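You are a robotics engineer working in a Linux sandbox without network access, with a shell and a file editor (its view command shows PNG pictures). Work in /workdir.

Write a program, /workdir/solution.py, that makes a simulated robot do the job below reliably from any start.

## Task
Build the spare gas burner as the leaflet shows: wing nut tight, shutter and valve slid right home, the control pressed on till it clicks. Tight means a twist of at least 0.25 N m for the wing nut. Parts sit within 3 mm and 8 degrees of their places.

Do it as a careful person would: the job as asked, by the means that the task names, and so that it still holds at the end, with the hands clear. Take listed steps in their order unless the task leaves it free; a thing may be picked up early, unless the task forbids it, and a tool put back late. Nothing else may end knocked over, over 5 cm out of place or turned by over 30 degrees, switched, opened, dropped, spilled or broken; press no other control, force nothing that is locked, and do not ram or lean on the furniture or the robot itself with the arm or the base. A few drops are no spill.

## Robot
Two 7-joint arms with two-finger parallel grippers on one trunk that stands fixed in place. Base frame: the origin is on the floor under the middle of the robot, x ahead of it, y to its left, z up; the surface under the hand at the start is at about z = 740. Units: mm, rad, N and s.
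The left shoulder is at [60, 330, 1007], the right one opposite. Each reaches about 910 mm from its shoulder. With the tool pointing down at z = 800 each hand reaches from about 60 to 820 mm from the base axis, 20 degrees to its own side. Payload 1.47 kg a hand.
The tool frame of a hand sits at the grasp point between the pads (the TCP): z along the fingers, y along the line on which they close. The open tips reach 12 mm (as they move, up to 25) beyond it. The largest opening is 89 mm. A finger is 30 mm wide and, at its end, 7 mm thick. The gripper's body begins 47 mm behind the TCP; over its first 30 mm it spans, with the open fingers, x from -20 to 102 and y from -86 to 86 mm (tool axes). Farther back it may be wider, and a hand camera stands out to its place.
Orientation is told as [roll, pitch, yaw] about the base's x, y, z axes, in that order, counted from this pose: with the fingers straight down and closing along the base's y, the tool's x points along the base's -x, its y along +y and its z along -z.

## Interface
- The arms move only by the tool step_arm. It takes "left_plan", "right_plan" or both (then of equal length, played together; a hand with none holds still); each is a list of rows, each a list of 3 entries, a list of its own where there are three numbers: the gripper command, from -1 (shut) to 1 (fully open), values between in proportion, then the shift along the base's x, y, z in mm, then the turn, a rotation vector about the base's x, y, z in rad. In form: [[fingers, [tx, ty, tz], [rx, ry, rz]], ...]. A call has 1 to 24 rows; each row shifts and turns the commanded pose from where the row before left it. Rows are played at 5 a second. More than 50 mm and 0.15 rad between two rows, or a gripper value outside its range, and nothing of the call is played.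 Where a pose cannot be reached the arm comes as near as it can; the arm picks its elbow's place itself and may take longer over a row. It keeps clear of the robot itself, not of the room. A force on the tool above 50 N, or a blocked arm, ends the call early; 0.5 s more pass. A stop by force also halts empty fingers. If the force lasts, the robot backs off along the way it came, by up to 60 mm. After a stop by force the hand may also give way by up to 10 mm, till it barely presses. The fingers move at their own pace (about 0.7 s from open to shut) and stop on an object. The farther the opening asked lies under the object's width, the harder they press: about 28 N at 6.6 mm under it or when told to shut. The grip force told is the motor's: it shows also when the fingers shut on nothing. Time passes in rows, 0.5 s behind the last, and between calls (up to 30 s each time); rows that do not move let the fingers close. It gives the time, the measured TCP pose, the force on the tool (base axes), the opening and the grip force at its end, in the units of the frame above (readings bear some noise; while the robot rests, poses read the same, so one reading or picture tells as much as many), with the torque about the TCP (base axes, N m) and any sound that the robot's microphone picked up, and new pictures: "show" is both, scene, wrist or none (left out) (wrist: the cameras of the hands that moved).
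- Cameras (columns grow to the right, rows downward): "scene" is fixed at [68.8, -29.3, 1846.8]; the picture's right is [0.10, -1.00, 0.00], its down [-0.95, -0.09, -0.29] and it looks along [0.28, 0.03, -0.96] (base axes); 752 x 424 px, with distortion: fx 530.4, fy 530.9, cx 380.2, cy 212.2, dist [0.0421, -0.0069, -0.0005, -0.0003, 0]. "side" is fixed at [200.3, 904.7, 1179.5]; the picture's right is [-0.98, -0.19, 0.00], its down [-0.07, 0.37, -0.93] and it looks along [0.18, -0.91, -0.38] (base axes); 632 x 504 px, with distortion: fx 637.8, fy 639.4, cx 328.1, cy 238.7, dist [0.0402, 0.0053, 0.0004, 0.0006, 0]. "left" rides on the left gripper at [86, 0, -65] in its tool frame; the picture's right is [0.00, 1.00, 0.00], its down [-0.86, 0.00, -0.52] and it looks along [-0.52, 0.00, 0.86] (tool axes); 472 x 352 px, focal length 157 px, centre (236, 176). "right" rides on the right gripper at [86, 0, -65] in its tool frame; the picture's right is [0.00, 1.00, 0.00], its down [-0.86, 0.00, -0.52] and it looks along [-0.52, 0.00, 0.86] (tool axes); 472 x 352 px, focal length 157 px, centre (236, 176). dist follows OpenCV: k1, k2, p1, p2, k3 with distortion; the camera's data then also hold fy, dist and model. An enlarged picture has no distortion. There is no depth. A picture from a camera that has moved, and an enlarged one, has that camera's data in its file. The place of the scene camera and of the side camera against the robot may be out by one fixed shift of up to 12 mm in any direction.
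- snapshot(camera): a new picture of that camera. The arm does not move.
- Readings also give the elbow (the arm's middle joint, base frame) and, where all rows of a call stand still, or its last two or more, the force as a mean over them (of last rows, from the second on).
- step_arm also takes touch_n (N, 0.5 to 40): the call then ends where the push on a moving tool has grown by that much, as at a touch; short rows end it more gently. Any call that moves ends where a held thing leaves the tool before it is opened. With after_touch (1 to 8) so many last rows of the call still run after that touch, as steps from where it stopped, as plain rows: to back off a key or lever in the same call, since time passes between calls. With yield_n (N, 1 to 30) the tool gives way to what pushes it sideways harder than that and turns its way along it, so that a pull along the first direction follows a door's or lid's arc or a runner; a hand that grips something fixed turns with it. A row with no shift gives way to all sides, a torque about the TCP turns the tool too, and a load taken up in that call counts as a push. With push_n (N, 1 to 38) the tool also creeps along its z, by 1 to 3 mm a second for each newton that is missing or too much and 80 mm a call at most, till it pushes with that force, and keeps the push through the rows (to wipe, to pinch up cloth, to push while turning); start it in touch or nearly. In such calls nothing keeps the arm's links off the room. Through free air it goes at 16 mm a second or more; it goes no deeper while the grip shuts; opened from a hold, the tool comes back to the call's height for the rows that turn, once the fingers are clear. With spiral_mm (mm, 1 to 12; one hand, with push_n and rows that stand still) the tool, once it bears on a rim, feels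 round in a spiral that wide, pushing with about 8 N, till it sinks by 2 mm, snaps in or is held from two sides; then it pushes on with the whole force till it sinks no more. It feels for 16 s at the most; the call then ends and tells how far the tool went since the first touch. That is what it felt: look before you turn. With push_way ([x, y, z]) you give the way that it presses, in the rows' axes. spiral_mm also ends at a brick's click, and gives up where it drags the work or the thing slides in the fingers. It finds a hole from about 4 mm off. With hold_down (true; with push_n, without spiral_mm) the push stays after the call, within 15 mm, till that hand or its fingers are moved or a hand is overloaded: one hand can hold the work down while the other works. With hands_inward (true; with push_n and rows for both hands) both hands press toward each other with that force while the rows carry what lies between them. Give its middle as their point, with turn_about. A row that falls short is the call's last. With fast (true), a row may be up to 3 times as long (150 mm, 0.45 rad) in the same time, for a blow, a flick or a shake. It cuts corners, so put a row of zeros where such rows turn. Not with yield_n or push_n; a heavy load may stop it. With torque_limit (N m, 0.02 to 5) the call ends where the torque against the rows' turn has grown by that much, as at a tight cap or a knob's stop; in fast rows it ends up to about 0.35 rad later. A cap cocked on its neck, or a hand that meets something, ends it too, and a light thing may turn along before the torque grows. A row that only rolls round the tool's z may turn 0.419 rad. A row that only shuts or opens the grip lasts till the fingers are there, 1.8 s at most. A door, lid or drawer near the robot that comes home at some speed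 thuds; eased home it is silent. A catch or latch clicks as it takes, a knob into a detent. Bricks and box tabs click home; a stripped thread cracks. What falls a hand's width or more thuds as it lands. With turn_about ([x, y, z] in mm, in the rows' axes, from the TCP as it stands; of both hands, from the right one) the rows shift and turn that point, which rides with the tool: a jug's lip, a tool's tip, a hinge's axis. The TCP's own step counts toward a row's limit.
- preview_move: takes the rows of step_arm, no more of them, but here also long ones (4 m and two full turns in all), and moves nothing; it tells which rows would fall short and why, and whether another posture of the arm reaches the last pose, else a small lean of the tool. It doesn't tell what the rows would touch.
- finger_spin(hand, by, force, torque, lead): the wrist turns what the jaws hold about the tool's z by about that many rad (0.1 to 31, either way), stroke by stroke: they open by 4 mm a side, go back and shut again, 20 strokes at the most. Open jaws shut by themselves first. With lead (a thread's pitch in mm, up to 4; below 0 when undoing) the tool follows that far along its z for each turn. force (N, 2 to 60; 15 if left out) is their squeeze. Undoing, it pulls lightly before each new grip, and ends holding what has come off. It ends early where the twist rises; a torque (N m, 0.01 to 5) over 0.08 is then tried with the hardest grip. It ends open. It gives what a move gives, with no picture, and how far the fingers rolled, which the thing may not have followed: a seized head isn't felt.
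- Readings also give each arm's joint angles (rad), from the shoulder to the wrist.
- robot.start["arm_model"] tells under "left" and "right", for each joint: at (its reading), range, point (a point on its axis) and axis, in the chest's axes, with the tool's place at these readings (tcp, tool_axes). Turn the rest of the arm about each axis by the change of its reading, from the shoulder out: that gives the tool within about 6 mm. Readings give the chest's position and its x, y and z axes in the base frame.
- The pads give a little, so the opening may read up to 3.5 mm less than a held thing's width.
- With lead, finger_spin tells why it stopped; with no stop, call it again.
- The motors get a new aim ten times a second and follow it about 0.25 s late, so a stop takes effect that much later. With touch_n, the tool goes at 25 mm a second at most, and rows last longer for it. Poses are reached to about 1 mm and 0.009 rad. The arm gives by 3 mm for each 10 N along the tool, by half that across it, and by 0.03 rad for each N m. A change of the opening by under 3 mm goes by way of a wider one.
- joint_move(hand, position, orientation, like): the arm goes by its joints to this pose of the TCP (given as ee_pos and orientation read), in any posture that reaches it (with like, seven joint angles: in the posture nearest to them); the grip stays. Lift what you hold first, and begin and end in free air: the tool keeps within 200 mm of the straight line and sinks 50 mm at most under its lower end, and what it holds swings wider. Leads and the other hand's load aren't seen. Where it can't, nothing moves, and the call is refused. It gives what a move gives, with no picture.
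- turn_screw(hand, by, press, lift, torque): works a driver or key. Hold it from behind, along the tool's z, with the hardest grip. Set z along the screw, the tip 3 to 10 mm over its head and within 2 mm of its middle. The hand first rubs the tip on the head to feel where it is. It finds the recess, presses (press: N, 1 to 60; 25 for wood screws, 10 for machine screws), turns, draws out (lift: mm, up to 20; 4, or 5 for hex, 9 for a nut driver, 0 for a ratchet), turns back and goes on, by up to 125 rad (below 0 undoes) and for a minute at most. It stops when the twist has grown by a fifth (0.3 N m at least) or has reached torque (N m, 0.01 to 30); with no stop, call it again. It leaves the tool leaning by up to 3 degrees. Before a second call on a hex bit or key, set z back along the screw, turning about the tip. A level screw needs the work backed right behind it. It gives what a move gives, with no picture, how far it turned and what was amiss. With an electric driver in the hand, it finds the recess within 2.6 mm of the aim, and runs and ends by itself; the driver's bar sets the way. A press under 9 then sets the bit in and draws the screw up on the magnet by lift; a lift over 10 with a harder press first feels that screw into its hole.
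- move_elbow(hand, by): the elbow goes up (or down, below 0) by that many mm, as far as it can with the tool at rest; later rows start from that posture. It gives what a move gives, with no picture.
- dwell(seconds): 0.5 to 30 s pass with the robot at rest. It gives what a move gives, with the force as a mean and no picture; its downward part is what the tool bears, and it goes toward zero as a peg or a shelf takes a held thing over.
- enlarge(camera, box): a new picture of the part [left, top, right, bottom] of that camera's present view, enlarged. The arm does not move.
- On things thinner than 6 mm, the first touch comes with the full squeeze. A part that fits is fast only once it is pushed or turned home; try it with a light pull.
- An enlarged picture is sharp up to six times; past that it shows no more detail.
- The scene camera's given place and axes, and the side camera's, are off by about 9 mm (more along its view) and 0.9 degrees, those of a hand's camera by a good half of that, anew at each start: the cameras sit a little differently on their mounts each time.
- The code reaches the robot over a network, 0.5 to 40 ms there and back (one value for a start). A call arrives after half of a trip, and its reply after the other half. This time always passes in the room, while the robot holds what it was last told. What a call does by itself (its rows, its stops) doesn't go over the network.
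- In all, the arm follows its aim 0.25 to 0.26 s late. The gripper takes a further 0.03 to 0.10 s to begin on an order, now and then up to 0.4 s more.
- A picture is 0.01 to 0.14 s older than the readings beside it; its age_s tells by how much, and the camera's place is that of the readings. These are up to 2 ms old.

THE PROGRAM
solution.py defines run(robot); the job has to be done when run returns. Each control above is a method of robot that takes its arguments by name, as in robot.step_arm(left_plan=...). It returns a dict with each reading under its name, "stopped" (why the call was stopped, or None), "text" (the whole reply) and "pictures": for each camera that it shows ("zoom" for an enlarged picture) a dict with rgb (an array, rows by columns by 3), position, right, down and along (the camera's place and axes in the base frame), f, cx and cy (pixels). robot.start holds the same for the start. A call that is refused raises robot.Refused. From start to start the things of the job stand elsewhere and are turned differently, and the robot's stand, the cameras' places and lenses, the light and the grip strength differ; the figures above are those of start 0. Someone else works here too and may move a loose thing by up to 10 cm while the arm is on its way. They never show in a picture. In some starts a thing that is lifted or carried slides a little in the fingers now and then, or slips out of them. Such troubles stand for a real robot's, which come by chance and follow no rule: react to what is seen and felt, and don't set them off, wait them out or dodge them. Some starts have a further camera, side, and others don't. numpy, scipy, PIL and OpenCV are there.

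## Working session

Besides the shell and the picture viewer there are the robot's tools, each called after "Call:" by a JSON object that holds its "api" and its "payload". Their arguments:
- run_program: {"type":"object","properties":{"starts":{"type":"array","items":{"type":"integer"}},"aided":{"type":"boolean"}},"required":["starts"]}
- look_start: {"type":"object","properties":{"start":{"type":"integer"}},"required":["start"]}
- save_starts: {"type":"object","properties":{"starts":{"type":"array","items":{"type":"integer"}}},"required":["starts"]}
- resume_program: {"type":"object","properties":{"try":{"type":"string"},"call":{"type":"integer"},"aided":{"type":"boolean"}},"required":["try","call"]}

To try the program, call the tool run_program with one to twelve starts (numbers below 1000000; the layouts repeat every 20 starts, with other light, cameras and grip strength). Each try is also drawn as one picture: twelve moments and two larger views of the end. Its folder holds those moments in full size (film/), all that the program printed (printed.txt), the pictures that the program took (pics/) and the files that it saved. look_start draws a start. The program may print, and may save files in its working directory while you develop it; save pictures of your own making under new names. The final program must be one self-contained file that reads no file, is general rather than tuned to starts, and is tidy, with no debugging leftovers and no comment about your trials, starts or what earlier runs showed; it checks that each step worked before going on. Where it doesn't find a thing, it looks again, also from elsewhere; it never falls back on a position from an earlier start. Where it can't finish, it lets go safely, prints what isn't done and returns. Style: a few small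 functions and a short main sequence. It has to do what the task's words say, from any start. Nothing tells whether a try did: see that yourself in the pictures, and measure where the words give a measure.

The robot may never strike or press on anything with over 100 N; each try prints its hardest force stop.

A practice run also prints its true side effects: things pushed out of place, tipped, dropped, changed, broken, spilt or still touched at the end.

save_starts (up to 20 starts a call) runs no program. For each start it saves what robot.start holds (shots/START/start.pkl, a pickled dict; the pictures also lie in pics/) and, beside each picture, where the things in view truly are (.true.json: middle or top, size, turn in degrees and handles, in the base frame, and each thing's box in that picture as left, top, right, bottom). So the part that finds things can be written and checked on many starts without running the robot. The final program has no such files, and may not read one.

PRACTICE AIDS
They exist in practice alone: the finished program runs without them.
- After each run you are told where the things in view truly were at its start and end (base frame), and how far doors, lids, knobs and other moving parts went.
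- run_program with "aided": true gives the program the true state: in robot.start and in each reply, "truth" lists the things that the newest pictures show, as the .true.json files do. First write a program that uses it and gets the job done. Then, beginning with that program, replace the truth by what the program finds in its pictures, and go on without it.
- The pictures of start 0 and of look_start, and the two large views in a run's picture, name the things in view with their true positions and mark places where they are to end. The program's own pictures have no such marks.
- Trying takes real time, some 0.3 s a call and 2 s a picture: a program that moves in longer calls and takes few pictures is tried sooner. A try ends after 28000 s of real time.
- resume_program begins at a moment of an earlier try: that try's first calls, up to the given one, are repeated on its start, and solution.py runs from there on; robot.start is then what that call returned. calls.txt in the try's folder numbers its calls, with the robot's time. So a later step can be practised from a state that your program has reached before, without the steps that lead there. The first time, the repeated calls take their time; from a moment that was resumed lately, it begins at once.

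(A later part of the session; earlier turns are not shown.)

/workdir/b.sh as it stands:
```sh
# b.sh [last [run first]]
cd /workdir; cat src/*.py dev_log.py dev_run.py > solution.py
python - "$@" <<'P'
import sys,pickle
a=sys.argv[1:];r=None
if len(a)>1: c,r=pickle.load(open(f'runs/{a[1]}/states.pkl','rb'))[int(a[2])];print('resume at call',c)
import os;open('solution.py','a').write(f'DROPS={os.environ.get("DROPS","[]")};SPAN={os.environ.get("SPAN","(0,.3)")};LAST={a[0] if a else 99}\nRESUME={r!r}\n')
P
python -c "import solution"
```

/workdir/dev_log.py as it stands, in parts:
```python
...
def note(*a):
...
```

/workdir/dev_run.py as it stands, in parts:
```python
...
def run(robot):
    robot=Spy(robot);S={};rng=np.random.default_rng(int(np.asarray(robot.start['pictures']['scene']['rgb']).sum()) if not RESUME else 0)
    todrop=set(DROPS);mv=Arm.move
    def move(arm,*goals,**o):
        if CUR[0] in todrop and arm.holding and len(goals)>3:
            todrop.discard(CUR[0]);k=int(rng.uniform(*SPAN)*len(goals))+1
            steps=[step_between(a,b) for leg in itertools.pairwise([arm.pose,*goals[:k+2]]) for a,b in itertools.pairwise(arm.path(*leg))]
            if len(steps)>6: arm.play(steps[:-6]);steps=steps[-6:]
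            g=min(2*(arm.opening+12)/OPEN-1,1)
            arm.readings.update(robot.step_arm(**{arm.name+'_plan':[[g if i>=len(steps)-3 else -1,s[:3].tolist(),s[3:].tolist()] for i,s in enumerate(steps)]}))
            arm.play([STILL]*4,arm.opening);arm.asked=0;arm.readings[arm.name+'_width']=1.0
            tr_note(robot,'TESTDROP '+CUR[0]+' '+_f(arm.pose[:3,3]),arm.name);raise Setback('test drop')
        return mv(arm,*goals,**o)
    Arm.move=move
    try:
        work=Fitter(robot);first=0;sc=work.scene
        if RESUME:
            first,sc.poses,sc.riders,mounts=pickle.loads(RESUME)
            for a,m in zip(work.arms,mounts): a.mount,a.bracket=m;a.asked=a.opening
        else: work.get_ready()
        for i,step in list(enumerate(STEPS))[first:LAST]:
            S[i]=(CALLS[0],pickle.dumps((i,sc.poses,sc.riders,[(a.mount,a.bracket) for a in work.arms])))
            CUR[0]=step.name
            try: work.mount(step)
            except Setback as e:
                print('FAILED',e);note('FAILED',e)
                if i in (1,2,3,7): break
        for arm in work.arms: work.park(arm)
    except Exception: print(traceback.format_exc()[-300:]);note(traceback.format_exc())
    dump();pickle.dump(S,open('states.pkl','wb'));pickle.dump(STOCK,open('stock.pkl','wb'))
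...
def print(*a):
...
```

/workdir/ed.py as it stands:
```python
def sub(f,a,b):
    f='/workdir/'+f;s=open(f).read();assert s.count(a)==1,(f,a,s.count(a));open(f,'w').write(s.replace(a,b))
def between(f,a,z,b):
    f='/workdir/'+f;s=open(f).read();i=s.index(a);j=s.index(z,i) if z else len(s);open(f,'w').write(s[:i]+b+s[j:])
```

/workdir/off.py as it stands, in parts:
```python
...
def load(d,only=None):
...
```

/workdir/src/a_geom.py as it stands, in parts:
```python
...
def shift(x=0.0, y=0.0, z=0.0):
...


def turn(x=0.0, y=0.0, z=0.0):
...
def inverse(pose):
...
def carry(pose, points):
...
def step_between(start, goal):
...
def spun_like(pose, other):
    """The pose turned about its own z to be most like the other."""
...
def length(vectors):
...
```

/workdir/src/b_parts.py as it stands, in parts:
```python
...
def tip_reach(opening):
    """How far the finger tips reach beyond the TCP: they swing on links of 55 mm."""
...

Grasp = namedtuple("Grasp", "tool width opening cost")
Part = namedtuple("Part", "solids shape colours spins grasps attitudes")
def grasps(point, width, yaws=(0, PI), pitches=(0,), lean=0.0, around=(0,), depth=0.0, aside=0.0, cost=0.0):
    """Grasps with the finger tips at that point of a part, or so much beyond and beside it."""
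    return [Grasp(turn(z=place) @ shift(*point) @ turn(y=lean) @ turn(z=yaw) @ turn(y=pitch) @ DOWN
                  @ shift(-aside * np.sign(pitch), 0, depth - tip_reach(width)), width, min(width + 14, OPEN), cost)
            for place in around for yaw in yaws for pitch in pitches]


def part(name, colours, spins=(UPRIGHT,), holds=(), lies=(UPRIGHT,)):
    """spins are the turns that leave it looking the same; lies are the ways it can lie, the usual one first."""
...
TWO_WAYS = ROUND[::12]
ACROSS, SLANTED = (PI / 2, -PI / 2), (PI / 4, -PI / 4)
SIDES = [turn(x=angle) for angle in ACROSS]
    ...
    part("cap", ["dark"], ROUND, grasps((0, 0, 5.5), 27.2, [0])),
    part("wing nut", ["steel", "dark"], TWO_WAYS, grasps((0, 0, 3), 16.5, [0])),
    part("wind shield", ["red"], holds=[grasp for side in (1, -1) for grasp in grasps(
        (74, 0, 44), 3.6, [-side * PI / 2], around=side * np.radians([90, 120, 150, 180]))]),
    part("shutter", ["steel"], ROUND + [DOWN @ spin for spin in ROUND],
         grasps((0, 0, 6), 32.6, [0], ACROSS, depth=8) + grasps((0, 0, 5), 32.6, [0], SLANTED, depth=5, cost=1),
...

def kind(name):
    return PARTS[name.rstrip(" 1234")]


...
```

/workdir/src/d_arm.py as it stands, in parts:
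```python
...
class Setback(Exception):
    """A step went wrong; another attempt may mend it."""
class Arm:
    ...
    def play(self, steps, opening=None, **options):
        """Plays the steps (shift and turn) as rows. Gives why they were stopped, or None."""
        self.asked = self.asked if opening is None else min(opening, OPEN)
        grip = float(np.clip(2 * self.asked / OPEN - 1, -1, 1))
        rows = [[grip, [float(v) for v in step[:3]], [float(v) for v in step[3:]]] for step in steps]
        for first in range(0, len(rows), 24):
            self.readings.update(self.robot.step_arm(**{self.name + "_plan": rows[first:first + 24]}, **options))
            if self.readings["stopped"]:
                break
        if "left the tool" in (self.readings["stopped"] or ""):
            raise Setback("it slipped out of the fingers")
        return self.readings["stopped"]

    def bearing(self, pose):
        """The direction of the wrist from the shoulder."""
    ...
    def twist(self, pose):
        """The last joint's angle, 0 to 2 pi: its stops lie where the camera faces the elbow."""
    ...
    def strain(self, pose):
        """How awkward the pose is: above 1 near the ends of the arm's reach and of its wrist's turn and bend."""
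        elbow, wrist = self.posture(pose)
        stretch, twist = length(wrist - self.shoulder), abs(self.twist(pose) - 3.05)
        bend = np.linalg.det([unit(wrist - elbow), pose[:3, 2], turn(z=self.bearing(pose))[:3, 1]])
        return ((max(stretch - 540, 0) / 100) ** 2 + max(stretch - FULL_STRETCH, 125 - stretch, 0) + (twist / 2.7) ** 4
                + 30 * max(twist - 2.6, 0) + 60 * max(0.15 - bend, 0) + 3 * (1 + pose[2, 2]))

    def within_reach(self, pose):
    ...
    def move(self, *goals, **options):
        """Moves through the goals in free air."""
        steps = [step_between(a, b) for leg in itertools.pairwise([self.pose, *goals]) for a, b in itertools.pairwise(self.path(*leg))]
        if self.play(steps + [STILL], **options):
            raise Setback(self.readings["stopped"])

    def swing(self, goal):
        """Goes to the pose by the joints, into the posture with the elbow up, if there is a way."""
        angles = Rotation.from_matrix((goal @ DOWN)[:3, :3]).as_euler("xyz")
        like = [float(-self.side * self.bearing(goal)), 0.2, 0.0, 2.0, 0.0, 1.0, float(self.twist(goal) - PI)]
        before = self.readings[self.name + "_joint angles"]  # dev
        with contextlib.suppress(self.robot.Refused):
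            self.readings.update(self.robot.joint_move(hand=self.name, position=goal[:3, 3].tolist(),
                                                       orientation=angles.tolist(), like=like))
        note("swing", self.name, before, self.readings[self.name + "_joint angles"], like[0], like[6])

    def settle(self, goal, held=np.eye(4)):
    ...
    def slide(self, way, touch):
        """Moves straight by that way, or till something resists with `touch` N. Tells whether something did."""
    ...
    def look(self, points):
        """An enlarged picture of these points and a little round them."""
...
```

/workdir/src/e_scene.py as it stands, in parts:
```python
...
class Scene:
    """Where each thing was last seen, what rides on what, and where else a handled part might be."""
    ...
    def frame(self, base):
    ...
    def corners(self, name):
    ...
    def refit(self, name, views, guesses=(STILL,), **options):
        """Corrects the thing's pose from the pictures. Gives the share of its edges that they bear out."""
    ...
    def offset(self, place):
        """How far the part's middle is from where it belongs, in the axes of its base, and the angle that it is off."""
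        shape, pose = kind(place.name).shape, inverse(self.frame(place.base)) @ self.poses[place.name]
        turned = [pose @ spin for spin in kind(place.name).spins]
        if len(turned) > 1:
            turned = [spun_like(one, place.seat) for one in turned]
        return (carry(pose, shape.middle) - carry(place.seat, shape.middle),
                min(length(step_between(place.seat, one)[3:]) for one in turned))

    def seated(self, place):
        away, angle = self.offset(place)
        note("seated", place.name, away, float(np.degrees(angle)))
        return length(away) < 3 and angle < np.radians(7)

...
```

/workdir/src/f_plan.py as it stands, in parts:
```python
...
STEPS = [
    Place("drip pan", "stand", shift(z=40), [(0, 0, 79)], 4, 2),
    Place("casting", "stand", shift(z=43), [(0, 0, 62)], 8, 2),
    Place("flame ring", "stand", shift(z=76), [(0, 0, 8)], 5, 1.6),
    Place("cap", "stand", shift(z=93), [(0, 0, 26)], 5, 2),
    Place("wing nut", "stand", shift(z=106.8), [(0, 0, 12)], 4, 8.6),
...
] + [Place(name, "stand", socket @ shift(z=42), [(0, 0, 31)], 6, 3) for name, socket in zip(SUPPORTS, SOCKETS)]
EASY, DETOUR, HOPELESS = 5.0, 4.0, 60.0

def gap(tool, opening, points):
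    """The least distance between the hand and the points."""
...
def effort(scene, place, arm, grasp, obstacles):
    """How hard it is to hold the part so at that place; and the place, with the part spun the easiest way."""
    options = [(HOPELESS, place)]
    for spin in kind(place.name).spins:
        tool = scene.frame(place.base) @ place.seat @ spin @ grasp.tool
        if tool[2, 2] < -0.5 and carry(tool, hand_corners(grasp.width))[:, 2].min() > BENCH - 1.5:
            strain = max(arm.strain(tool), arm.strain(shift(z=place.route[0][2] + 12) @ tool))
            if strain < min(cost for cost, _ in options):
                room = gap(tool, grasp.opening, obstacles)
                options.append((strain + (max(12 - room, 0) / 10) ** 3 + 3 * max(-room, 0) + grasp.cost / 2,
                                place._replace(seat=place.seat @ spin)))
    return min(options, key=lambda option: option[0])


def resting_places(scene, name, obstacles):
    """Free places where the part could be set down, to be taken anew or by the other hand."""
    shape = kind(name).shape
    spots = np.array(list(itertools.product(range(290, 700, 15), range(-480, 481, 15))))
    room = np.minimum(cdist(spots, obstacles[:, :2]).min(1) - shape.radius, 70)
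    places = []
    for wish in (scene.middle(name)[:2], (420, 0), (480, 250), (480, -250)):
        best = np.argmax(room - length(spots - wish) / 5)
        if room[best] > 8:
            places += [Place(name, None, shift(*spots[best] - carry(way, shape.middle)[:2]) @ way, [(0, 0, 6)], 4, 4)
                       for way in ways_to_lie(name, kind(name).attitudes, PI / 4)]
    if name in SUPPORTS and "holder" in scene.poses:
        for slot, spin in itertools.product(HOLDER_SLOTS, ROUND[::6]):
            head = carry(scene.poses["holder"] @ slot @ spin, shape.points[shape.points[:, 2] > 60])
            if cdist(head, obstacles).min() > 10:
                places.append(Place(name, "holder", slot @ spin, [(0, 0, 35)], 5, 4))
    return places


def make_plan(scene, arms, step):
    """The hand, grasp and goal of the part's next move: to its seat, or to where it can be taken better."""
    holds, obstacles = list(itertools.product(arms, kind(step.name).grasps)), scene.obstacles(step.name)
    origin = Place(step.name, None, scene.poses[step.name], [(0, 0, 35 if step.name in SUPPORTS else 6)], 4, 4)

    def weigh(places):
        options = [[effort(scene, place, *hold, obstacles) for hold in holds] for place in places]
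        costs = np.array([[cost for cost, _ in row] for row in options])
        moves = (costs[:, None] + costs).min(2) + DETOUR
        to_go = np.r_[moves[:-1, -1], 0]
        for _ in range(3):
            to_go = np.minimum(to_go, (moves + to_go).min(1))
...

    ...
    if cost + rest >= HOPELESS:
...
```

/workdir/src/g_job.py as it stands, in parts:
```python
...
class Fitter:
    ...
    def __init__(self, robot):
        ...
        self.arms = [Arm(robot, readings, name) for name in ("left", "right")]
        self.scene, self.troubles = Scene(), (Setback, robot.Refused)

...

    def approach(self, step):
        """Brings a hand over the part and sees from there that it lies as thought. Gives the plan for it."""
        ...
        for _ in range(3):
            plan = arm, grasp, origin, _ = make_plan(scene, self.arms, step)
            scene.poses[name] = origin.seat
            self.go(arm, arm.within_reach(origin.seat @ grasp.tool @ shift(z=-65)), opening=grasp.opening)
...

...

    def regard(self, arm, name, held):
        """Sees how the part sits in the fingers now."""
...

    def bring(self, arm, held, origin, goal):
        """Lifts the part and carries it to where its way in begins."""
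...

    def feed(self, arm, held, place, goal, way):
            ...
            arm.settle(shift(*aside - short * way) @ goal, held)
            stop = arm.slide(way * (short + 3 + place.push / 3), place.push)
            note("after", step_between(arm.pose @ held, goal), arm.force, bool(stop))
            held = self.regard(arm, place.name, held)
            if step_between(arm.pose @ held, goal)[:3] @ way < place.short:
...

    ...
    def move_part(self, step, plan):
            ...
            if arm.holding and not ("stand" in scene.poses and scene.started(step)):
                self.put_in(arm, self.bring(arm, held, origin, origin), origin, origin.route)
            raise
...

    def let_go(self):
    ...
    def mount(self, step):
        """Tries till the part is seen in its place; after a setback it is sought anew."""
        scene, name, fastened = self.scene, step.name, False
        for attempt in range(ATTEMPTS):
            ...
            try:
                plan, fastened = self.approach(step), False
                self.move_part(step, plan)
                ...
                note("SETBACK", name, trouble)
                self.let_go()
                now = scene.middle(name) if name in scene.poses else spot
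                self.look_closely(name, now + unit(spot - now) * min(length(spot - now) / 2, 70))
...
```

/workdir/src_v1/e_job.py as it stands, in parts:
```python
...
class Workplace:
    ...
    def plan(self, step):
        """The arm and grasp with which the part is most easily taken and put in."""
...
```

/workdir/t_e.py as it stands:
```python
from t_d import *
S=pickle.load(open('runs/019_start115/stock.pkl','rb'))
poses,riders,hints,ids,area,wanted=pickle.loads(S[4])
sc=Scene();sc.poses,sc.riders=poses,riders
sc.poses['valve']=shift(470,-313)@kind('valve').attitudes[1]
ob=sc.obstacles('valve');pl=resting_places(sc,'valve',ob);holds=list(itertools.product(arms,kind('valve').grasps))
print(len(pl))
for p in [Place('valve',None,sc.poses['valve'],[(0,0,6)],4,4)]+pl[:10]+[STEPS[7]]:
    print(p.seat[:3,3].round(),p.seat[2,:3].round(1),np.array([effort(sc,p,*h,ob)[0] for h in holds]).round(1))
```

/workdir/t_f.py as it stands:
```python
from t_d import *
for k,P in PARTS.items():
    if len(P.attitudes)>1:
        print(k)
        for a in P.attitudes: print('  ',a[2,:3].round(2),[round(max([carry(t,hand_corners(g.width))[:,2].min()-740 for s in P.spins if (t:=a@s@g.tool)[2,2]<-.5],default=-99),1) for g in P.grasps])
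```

```bash
cd /workdir && cat > e1.py <<'E'
from ed import *
B,D,E_,F,G=('src/'+n+'.py' for n in('b_parts','d_arm','e_scene','f_plan','g_job'))
sub(B,"shift(-aside * np.sign(pitch), 0, depth - tip_reach(width))","shift(aside, 0, depth - tip_reach(width))")
sub(B,"ACROSS, SLANTED = (PI / 2, -PI / 2), (PI / 4, -PI / 4)","ACROSS, SLANT = (PI / 2, -PI / 2), -0.66")
between(B,'    part("wing nut"','    part("wind shield"','''    part("wing nut", ["steel", "dark"], TWO_WAYS, grasps((0, 0, 3), 16.5, [0])
         + grasps((0, 0, 11.4), 38, [PI / 2], [SLANT], depth=1.6, aside=4, cost=2)
         + grasps((0, 0, 11.4), 38, [PI / 2], (2, -2), depth=2.5, cost=2), [UPRIGHT, SIDES[0], turn(x=2.23)]),
''')
between(B,'    part("shutter", ','def kind','''    part("shutter", ["steel"], ROUND + [DOWN @ spin for spin in ROUND], grasps((0, 0, 6), 32.6, [0], ACROSS, depth=8)
         + grasps((0, 0, 5), 32.6, [0], [SLANT + PI / 2], depth=5, aside=2, cost=1), [ALONG_X, UPRIGHT]),
    part("valve", ["brass"], lies=[UPRIGHT, *SIDES, turn(y=0.97), turn(y=-1.0)], holds=grasps((0, 0, 12), 23.8)
         + grasps((0, 0, 22), 23.8, pitches=(0.5, -0.5), depth=8, cost=2)
         + grasps((-0.8, 0, 28.2), 61, ACROSS, [SLANT], depth=6, aside=7, cost=2)
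         + grasps((-0.8, 0, 28.2), 61, ACROSS, ACROSS, depth=8, cost=2)),
    part("control", ["red", "dark"], ROUND, grasps((0, 0, 3), 31.3, [0])
         + grasps((0, 0, 13), 31, [0], [SLANT], depth=3.4, aside=-1, cost=2)
         + grasps((0, 0, 5), 31, [0], [SLANT - PI / 2], depth=3.4, aside=2.4, cost=2), [UPRIGHT, ALONG_X, DOWN]),
    part("pot support", ["dark"], lies=SIDES, holds=grasps((-25.8, 0, 88), 63.7, ACROSS, (0, 0.3, -0.3, 0.6, -0.6), depth=10)
         + grasps((-8, 0, 84), 12, [PI], (0, 0.3, -0.3, 0.55), depth=12, cost=1)
         + grasps((-25.8, 0, 87.8), 63.7, ACROSS, [-PI / 4], depth=3.4, aside=11.6, cost=1)
         + grasps((0, 0, 54), 12, ACROSS, ACROSS, depth=4)),
])


''')
sub(B,'''Grasp = namedtuple("Grasp", "tool width opening cost")''','''# A grasp: the tool's pose on the part, the width held, the opening on the way in, and how makeshift it is:
# 0 is the proper grasp, 1 will do, 2 only serves to turn the part over on the bench.
Grasp = namedtuple("Grasp", "tool width opening cost")''')
sub(D,'''        self.asked = self.asked if opening is None else min(opening, OPEN)
''','''        self.asked, before = self.asked if opening is None else min(opening, OPEN), self.opening
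''')
sub(D,'''            raise Setback("it slipped out of the fingers")
''','''            raise Setback("it slipped out of the fingers")
        if opening is None and self.asked == 0 and abs(self.opening - before) > 3:
            raise Setback("it slid in the fingers")
''')
sub(D,'''+ 30 * max(twist - 2.6, 0) + 60 * max(0.15 - bend, 0) + 3 * (1 + pose[2, 2]))''','''+ 30 * max(twist - 2.6, 0) + 60 * max(0.15 - bend, 0) + 3 * (1 + pose[2, 2])
                + max(-self.side * self.bearing(pose), 0) ** 8)''')
sub(D,"above 1 near the ends of the arm's reach and of its wrist's turn and bend.","above 1 at the ends of the arm's reach, turn and bend, or across the trunk.")
sub(D,'''raise Setback(self.readings["stopped"])''','''raise Setback(f"the {self.name} hand met something")''')
sub(D,'''        before = self.readings[self.name + "_joint angles"]  # dev
''','')
sub(D,'''        note("swing", self.name, before, self.readings[self.name + "_joint angles"], like[0], like[6])
''','')
between(E_,'        """How far the part\'s middle is from','    def seated','''        """How far the part's underside is from where it belongs, in the axes of its base, and the angle that it is off."""
        point, pose = kind(place.name).shape.middle * (1, 1, 0), inverse(self.frame(place.base)) @ self.poses[place.name]
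        turned = [pose @ spin for spin in kind(place.name).spins]
        if len(turned) > 1:
            turned = [spun_like(one, place.seat) for one in turned]
        return carry(pose, point) - carry(place.seat, point), min(length(step_between(place.seat, one)[3:]) for one in turned)

''')
sub(F,'''    for spin in kind(place.name).spins:
        tool''','''    for spin in kind(place.name).spins if grasp.cost < 2 or not place.base else []:
        tool''')
sub(F,"@ way, [(0, 0, 6)], 4, 4)","@ way, *SET_DOWN)")
sub(F,"slot @ spin, [(0, 0, 35)], 5, 4))","slot @ spin, *INTO_SLOT))")
sub(F,"EASY, DETOUR,","SET_DOWN, INTO_SLOT = ([(0, 0, 6)], 4, 40), ([(0, 0, 35)], 5, 4)\nEASY, DETOUR,")
sub(F,"scene.poses[step.name], [(0, 0, 35 if step.name in SUPPORTS else 6)], 4, 4)","scene.poses[step.name], *INTO_SLOT if step.name in SUPPORTS else SET_DOWN)\n    doubts = [0.7 * sum(plan.arm is arm and plan.grasp is grasp for plan in failed) for arm, grasp in holds]")
sub(F,"def make_plan(scene, arms, step):","def make_plan(scene, arms, step, failed=()):")
sub(F,"for row in options])\n","for row in options]) + doubts\n")
between(G,"    def regard(","    def bring(",'''    def regard(self, arm, name, held, way=None):
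        """Sees how the part sits in the fingers now; after a push, it has most likely slid along that way."""
        self.scene.poses[name] = arm.pose @ held
        likely = 1 if way is None else np.r_[0.06 + np.abs(way @ arm.pose[:3, :3]), 1, 1, 1]
        for scale, enough in ((likely, 0.66), (4, 0.56), (8, 0.56), (12, 0.56)):
            view = arm.look(self.scene.corners(name))
            if self.scene.refit(name, [view], scale * SLIDES, slack=scale * IN_FINGERS, frame=arm.pose @ shift(z=15)) > enough:
                break
        return inverse(arm.pose) @ self.scene.poses[name]

''')
sub(G,'''            stop = arm.slide(way * (short + 3 + place.push / 3), place.push)
            note("after", step_between(arm.pose @ held, goal), arm.force, bool(stop))
            held = self.regard(arm, place.name, held)''','''            arm.slide(way * (short + 3 + place.push / 3), place.push)
            note("after", step_between(arm.pose @ held, goal), arm.force, bool(arm.readings["stopped"]))
            held = self.regard(arm, place.name, held, way)''')
sub(G,"self.bring(arm, held, origin, origin), origin","self.bring(arm, self.regard(arm, step.name, held), origin, origin), origin")
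sub(G,"def approach(self, step):","def approach(self, step, failed):")
sub(G,'''            plan = arm, grasp, origin, _ = make_plan(scene, self.arms, step)
''','''            plan = arm, grasp, origin, _ = self.plan = make_plan(scene, self.arms, step, failed)
''')
sub(G,"self.scene, self.troubles = Scene(), (Setback, robot.Refused)","self.scene, self.troubles, self.plan = Scene(), (Setback, robot.Refused), None")
sub(G,"scene, name, fastened = self.scene, step.name, False","scene, name, fastened, failed = self.scene, step.name, False, []")
sub(G,"self.approach(step), False","self.approach(step, failed), False")
sub(G,'''                self.let_go()
                now''','''                failed += [self.plan] if self.plan else []
                self.let_go()
                now''')
E
python e1.py && python t_f.py && python t_e.py | tail -13 && python t_d.py | tail -20
```

```text
wing nut
   [0. 0. 1.] [3.0, -1.5, -99, -99]
   [0. 1. 0.] [-99, -1.5, -0.3, -0.3]
   [ 0.    0.79 -0.61] [-99, -99, 0.1, 0.1]
shutter
   [-1.  0.  0.] [8.3, 8.3, 1.9]
   [0. 0. 1.] [-99, -99, 1.6]
valve
   [0. 0. 1.] [12.0, 12.0, 7.8, 7.8, 7.8, 7.8, 8.8, 8.8, -99, -99, -99, -99]
   [0. 1. 0.] [-99, -99, -99, -99, -99, -99, -99, 1.8, 3.8, -99, -99, 3.8]
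   [ 0. -1.  0.] [-99, -99, -99, -99, -99, -99, 1.8, -99, -99, 3.8, 3.8, -99]
   [-0.82  0.    0.57] [6.8, -26.0, -99, 10.9, 10.9, -99, -99, -99, -99, -99, -99, -99]
   [0.84 0.   0.54] [-29.5, 6.5, 10.3, -99, -99, 10.3, -99, -99, -99, -99, -99, -99]
control
   [0. 0. 1.] [3.0, 1.7, -99]
   [-1.  0.  0.] [-99, 0.9, 2.2]
   [-0.  0. -1.] [-99, -99, 1.1]
pot support
   [0. 1. 0.] [-99, -99, -99, -47.6, -99, -99, -99, -99, -99, -12.0, -99, -99, -99, -99, -99, 1.2, 2.0, -99, -99, 2.0]
   [ 0. -1.  0.] [-99, -99, -99, -99, -12.0, -99, -99, -99, -47.6, -99, -99, -99, -99, -99, 1.2, -99, -99, 2.0, 2.0, -99]
160
[ 470. -313.  752.] [0. 1. 0.] [60.  60.  60.  60.  60.  60.  60.  60.  60.  60.  60.  60.  60.  60.  60.  60.  60.  60.  60.   2.8  1.1 60.  60.   1.1]
[ 471. -345.  740.] [0. 0. 1.] [60.  60.  60.  24.8 24.7 60.  60.   2.7 60.  60.  60.  60.  19.9  0.  21.7 25.6 18.3  1.4  1.6  1.6 60.  60.  60.  60. ]
[ 471. -344.  740.] [0. 0. 1.] [60.  60.  57.9 60.  60.  58.  60.  30.6 60.  60.  60.  60.   0.6  0.   6.4  1.5  1.5  1.4  1.6 27.8 60.  60.  60.  60. ]
[ 470. -344.  740.] [0. 0. 1.] [60.  60.   2.5 60.  60.   3.1 60.  13.4 60.  60.  60.  60.   0.1  0.1  1.9  1.4  1.8  1.4  1.6 10.  60.  60.  60.  60. ]
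[ 469. -344.  740.] [0. 0. 1.] [60.  60.   3.5 60.  60.   6.3 57.2 60.  60.  60.  60.  60.   0.   0.5  1.6  1.4  2.2  1.5  2.1  1.7 60.  60.  60.  60. ]
[ 469. -345.  740.] [0. 0. 1.] [60.  60.  24.1 60.  60.  24.2  2.7 60.  60.  60.  60.  60.   0.  19.9 18.4  1.4 21.7 25.5  1.6  1.6 60.  60.  60.  60. ]
[ 469. -346.  740.] [0. 0. 1.] [60.  60.  60.  58.1 58.  60.  30.6 60.  60.  60.  60.  60.   0.   0.6  1.5  1.4  6.3  1.5 27.8  1.6 60.  60.  60.  60. ]
[ 470. -346.  740.] [0. 0. 1.] [60.  60.  60.   3.2  2.5 60.  13.4 60.  60.  60.  60.  60.   0.1  0.1  1.8  1.4  1.9  1.4 10.   1.6 60.  60.  60.  60. ]
[ 471. -346.  740.] [0. 0. 1.] [60.  60.  60.   6.4  3.5 60.  60.  57.2 60.  60.  60.  60.   0.5  0.   2.2  1.5  1.6  1.4  1.7  2.1 60.  60.  60.  60. ]
[ 471. -316.  752.] [0. 1. 0.] [60.  60.  60.  60.  60.  60.  60.  60.  60.  60.  60.  60.  60.  60.  60.  60.  60.  60.  60.   2.8  1.1 60.  60.   1.1]
[ 450. -324.  752.] [0. 1. 0.] [60.  60.  60.  60.  60.  60.  60.  60.  60.  60.  60.  60.  60.  60.  60.  60.  60.  60.  60.   4.5  1.  60.  60.   1.5]
[150.   0.  40.] [0. 0. 1.] [ 2.4  1.7 60.  60.  60.  60.  60.  60.  60.  60.  60.  60.   0.9  1.2 60.  60.  60.  60.  60.  60.  60.  60.  60.  60. ]
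0  r1:0.5 l1:0.3 r0:0.4 r0:0.4 r0:0.8 l6:0.1 r1:0.6 r0:1.0 r0:0.0 l5:0.1 l0:0.1 l0:0.1 l5:0.2 1
1  r1:0.4 r0:0.4 r0:0.4 r0:0.6 r0:1.0 l7:0.1 r1:0.4 r1:1.1 r0:0.0 r5:2.4 l1:0.9 l5:0.2 l5:0.2 1
2  r1:0.4 l1:1.2 r0:0.4 r0:0.2 r0:0.9 l0:0.4 r1:0.7 r1:0.9 r0:0.1 l5:0.3 l5:0.7 l5:1.4 l0:0.2 1
3  r1:0.4 l1:0.3 r0:0.2 r0:0.2 r0:0.6 l7:0.5 r1:0.5 r0:0.9 r0:0.0 l0:0.9 l0:0.1 l0:0.2 l5:0.3 1
4  r0:0.6 l1:0.2 r0:0.6 r0:0.7 r0:1.1 l7:0.6 r1:0.6 r0:0.8 r0:0.0 l5:0.1 l0:0.2 l0:0.2 l5:0.1 1
5  r1:0.4 l1:0.4 r0:0.3 r0:0.3 r0:0.9 l7:0.1 r1:0.4 r0:0.9 r0:0.0 l5:0.1 l0:0.4 l5:0.2 l5:0.2 1
6  r1:0.4 r0:0.3 r0:0.2 r0:0.6 r0:30.3 l7:0.1 r1:0.4 r0:1.0 r0:0.0 r5:1.5 l0:0.6 l5:0.2 l5:0.1 2
7  r1:0.4 l1:0.8 r0:0.2 r0:0.2 r0:0.6 l7:0.1 r1:0.4 r1:1.1 r0:0.0 l2:1.8 l0:0.3 l5:0.2 l5:0.3 1
8  r1:0.6 l1:0.5 r0:0.3 r0:0.4 r0:1.0 l7:0.1 r1:0.4 r1:1.3 r0:0.0 l0:0.3 l0:0.0 l0:0.1 l5:0.6 1
9  r1:0.5 l1:0.3 r0:0.3 r0:0.3 r0:0.7 l7:0.1 l1:0.8 r1:1.4 r0:0.0 l5:0.1 l0:0.3 l5:0.2 l5:0.2 1
10  r1:0.6 l1:0.2 r0:0.4 r0:0.4 r0:0.8 l7:0.1 r1:1.2 r0:0.9 r0:0.0 l5:0.1 l0:0.2 l0:0.2 l5:0.2 1
11  r1:0.4 l1:0.3 r0:0.2 r0:0.2 r0:0.7 l0:0.4 r1:0.5 r0:1.2 r0:0.0 l5:0.1 l0:0.3 l0:0.3 l5:0.2 1
12  r1:0.4 r0:0.8 r0:0.2 r0:0.2 r0:0.7 l3:0.7 r0:1.0 r0:0.9 r0:0.0 l5:0.5 l0:0.4 l5:0.2 l5:0.2 1
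13  r1:0.4 l1:0.6 r0:0.2 r0:0.2 r0:0.9 l4:0.0 l1:0.7 l6:6.8>None r0:0.5 l5:0.2 l5:0.3 l0:0.4 l0:0.1 3
14  r1:0.5 l1:0.2 r0:0.3 r0:0.3 r0:0.8 l6:0.1 r1:0.4 r0:0.9 r0:0.0 l5:0.2 l0:0.1 l0:0.2 l5:0.2 1
15  r1:0.5 l1:0.6 r0:0.2 r0:0.2 r0:0.7 l6:0.1 r1:1.6 r0:0.9 r0:0.0 l5:0.9 l0:0.3 l5:0.2 l5:0.2 1
16  r0:0.7 l1:0.2 r0:0.8 r0:0.9 r0:1.3 l7:0.1 r1:0.5 l1:1.0 r0:0.0 l5:0.2 l0:0.1 l0:0.1 l5:0.4 1
17  r1:0.5 l1:0.2 r0:0.2 r0:0.3 r0:0.7 l7:0.1 r1:0.4 r0:0.9 r0:0.0 l5:0.3 l0:0.2 l5:0.2 l5:0.1 1
18  r0:0.6 l1:0.5 r0:0.6 r0:0.7 l0:1.0 l7:0.4 r1:0.5 r1:1.5 r0:0.0 l5:0.1 l0:0.1 l0:0.1 l5:0.2 1
19  r1:0.5 l1:0.4 r0:1.3 r0:1.2 r0:1.6 l7:0.1 r1:0.5 r1:1.2 r0:0.1 l6:1.2 l0:0.6 l5:0.3 l5:0.1 1
```

```bash
cd /workdir && sed -i 's/> BENCH - 1.5:/> BENCH - 2:/' src/f_plan.py && cat > t_e.py <<'E'
from t_d import *
for run,i in (('018_start106',4),('018_start113',7)):
    _,poses,riders,_=pickle.loads(pickle.load(open(f'runs/{run}/states.pkl','rb'))[i][1])
    sc=Scene();sc.poses,sc.riders=poses,riders;n=STEPS[i].name;print(run,poses[n][:3,3],poses['leaflet'][:3,3],poses['stand'][:3,3])
    for g in kind(n).grasps[:2]:
      for s in kind(n).spins:
        tool=poses[n]@s@g.tool
        print([round(a.strain(tool),1) for a in arms],[round(a.twist(tool),1) for a in arms],[(k,round(gap(tool,g.opening,carry(p,kind(k).shape.points)),1)) for k,p in poses.items() if gap(tool,g.opening,carry(p,kind(k).shape.points))<12 and k!=n])
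E
python t_e.py
```

```text
Traceback (most recent call last):
  File "/workdir/t_e.py", line 4, in <module>
    sc=Scene();sc.poses,sc.riders=poses,riders;n=STEPS[i].name;print(run,poses[n][:3,3],poses['leaflet'][:3,3],poses['stand'][:3,3])
                                                                         ~~~~~^^^
KeyError: 'wing nut'
```

```bash
cd /workdir && sed -i "s/    sc=Scene();/    poses.setdefault('wing nut',truth(6)['wing nut']);sc=Scene();/" t_e.py && python t_e.py
```

```text
018_start106 [ 730. -173.  740.] [813.596 -18.851 740.   ] [582.475  -3.22  740.   ]
[126.8, 1.1] [1.7, 5.4] []
[127.0, 0.5] [4.9, 2.3] []
[320.6, 124.5] [3.3, 3.8] [('leaflet', -24.1)]
[4.8, 0.7] [0.4, 1.5] [('stand', -19.0), ('casting', -24.7), ('drip pan', 6.1)]
018_start113 [357.269 -10.326 740.   ] [654.578  38.523 740.   ] [499.546   2.32  740.   ]
[0.9, 0.2] [5.4, 2.5] [('wind shield', -6.7)]
[0.3, 2.0] [2.3, 5.7] [('wind shield', -6.7)]
```

```bash
cd /workdir && python - <<'E'
from ed import *
sub('src/b_parts.py',"         + grasps((0, 0, 22), 23.8, pitches","         + grasps((0, 0, 28), 23.8, cost=1) + grasps((0, 0, 22), 23.8, pitches")
sub('dev_run.py',"                if i in (1,2,3,7): break\n","                if i in (0,1,2,3,7) or not DROPS: break\n")
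E
python t_d.py | tail -20 | awk '{print $1,$9}' | tr '\n' ' '; sh b.sh
```

```text
0 r0:1.0 1 r1:1.1 2 r1:0.9 3 r0:0.9 4 r0:0.8 5 r0:0.9 6 r0:1.0 7 r1:1.1 8 r1:1.3 9 r1:1.4 10 r0:0.9 11 r0:1.2 12 r0:0.9 13 l3:5.1 14 r0:0.9 15 r0:0.9 16 l1:1.0 17 r0:0.9 18 r1:1.5 19 r1:1.2 
```

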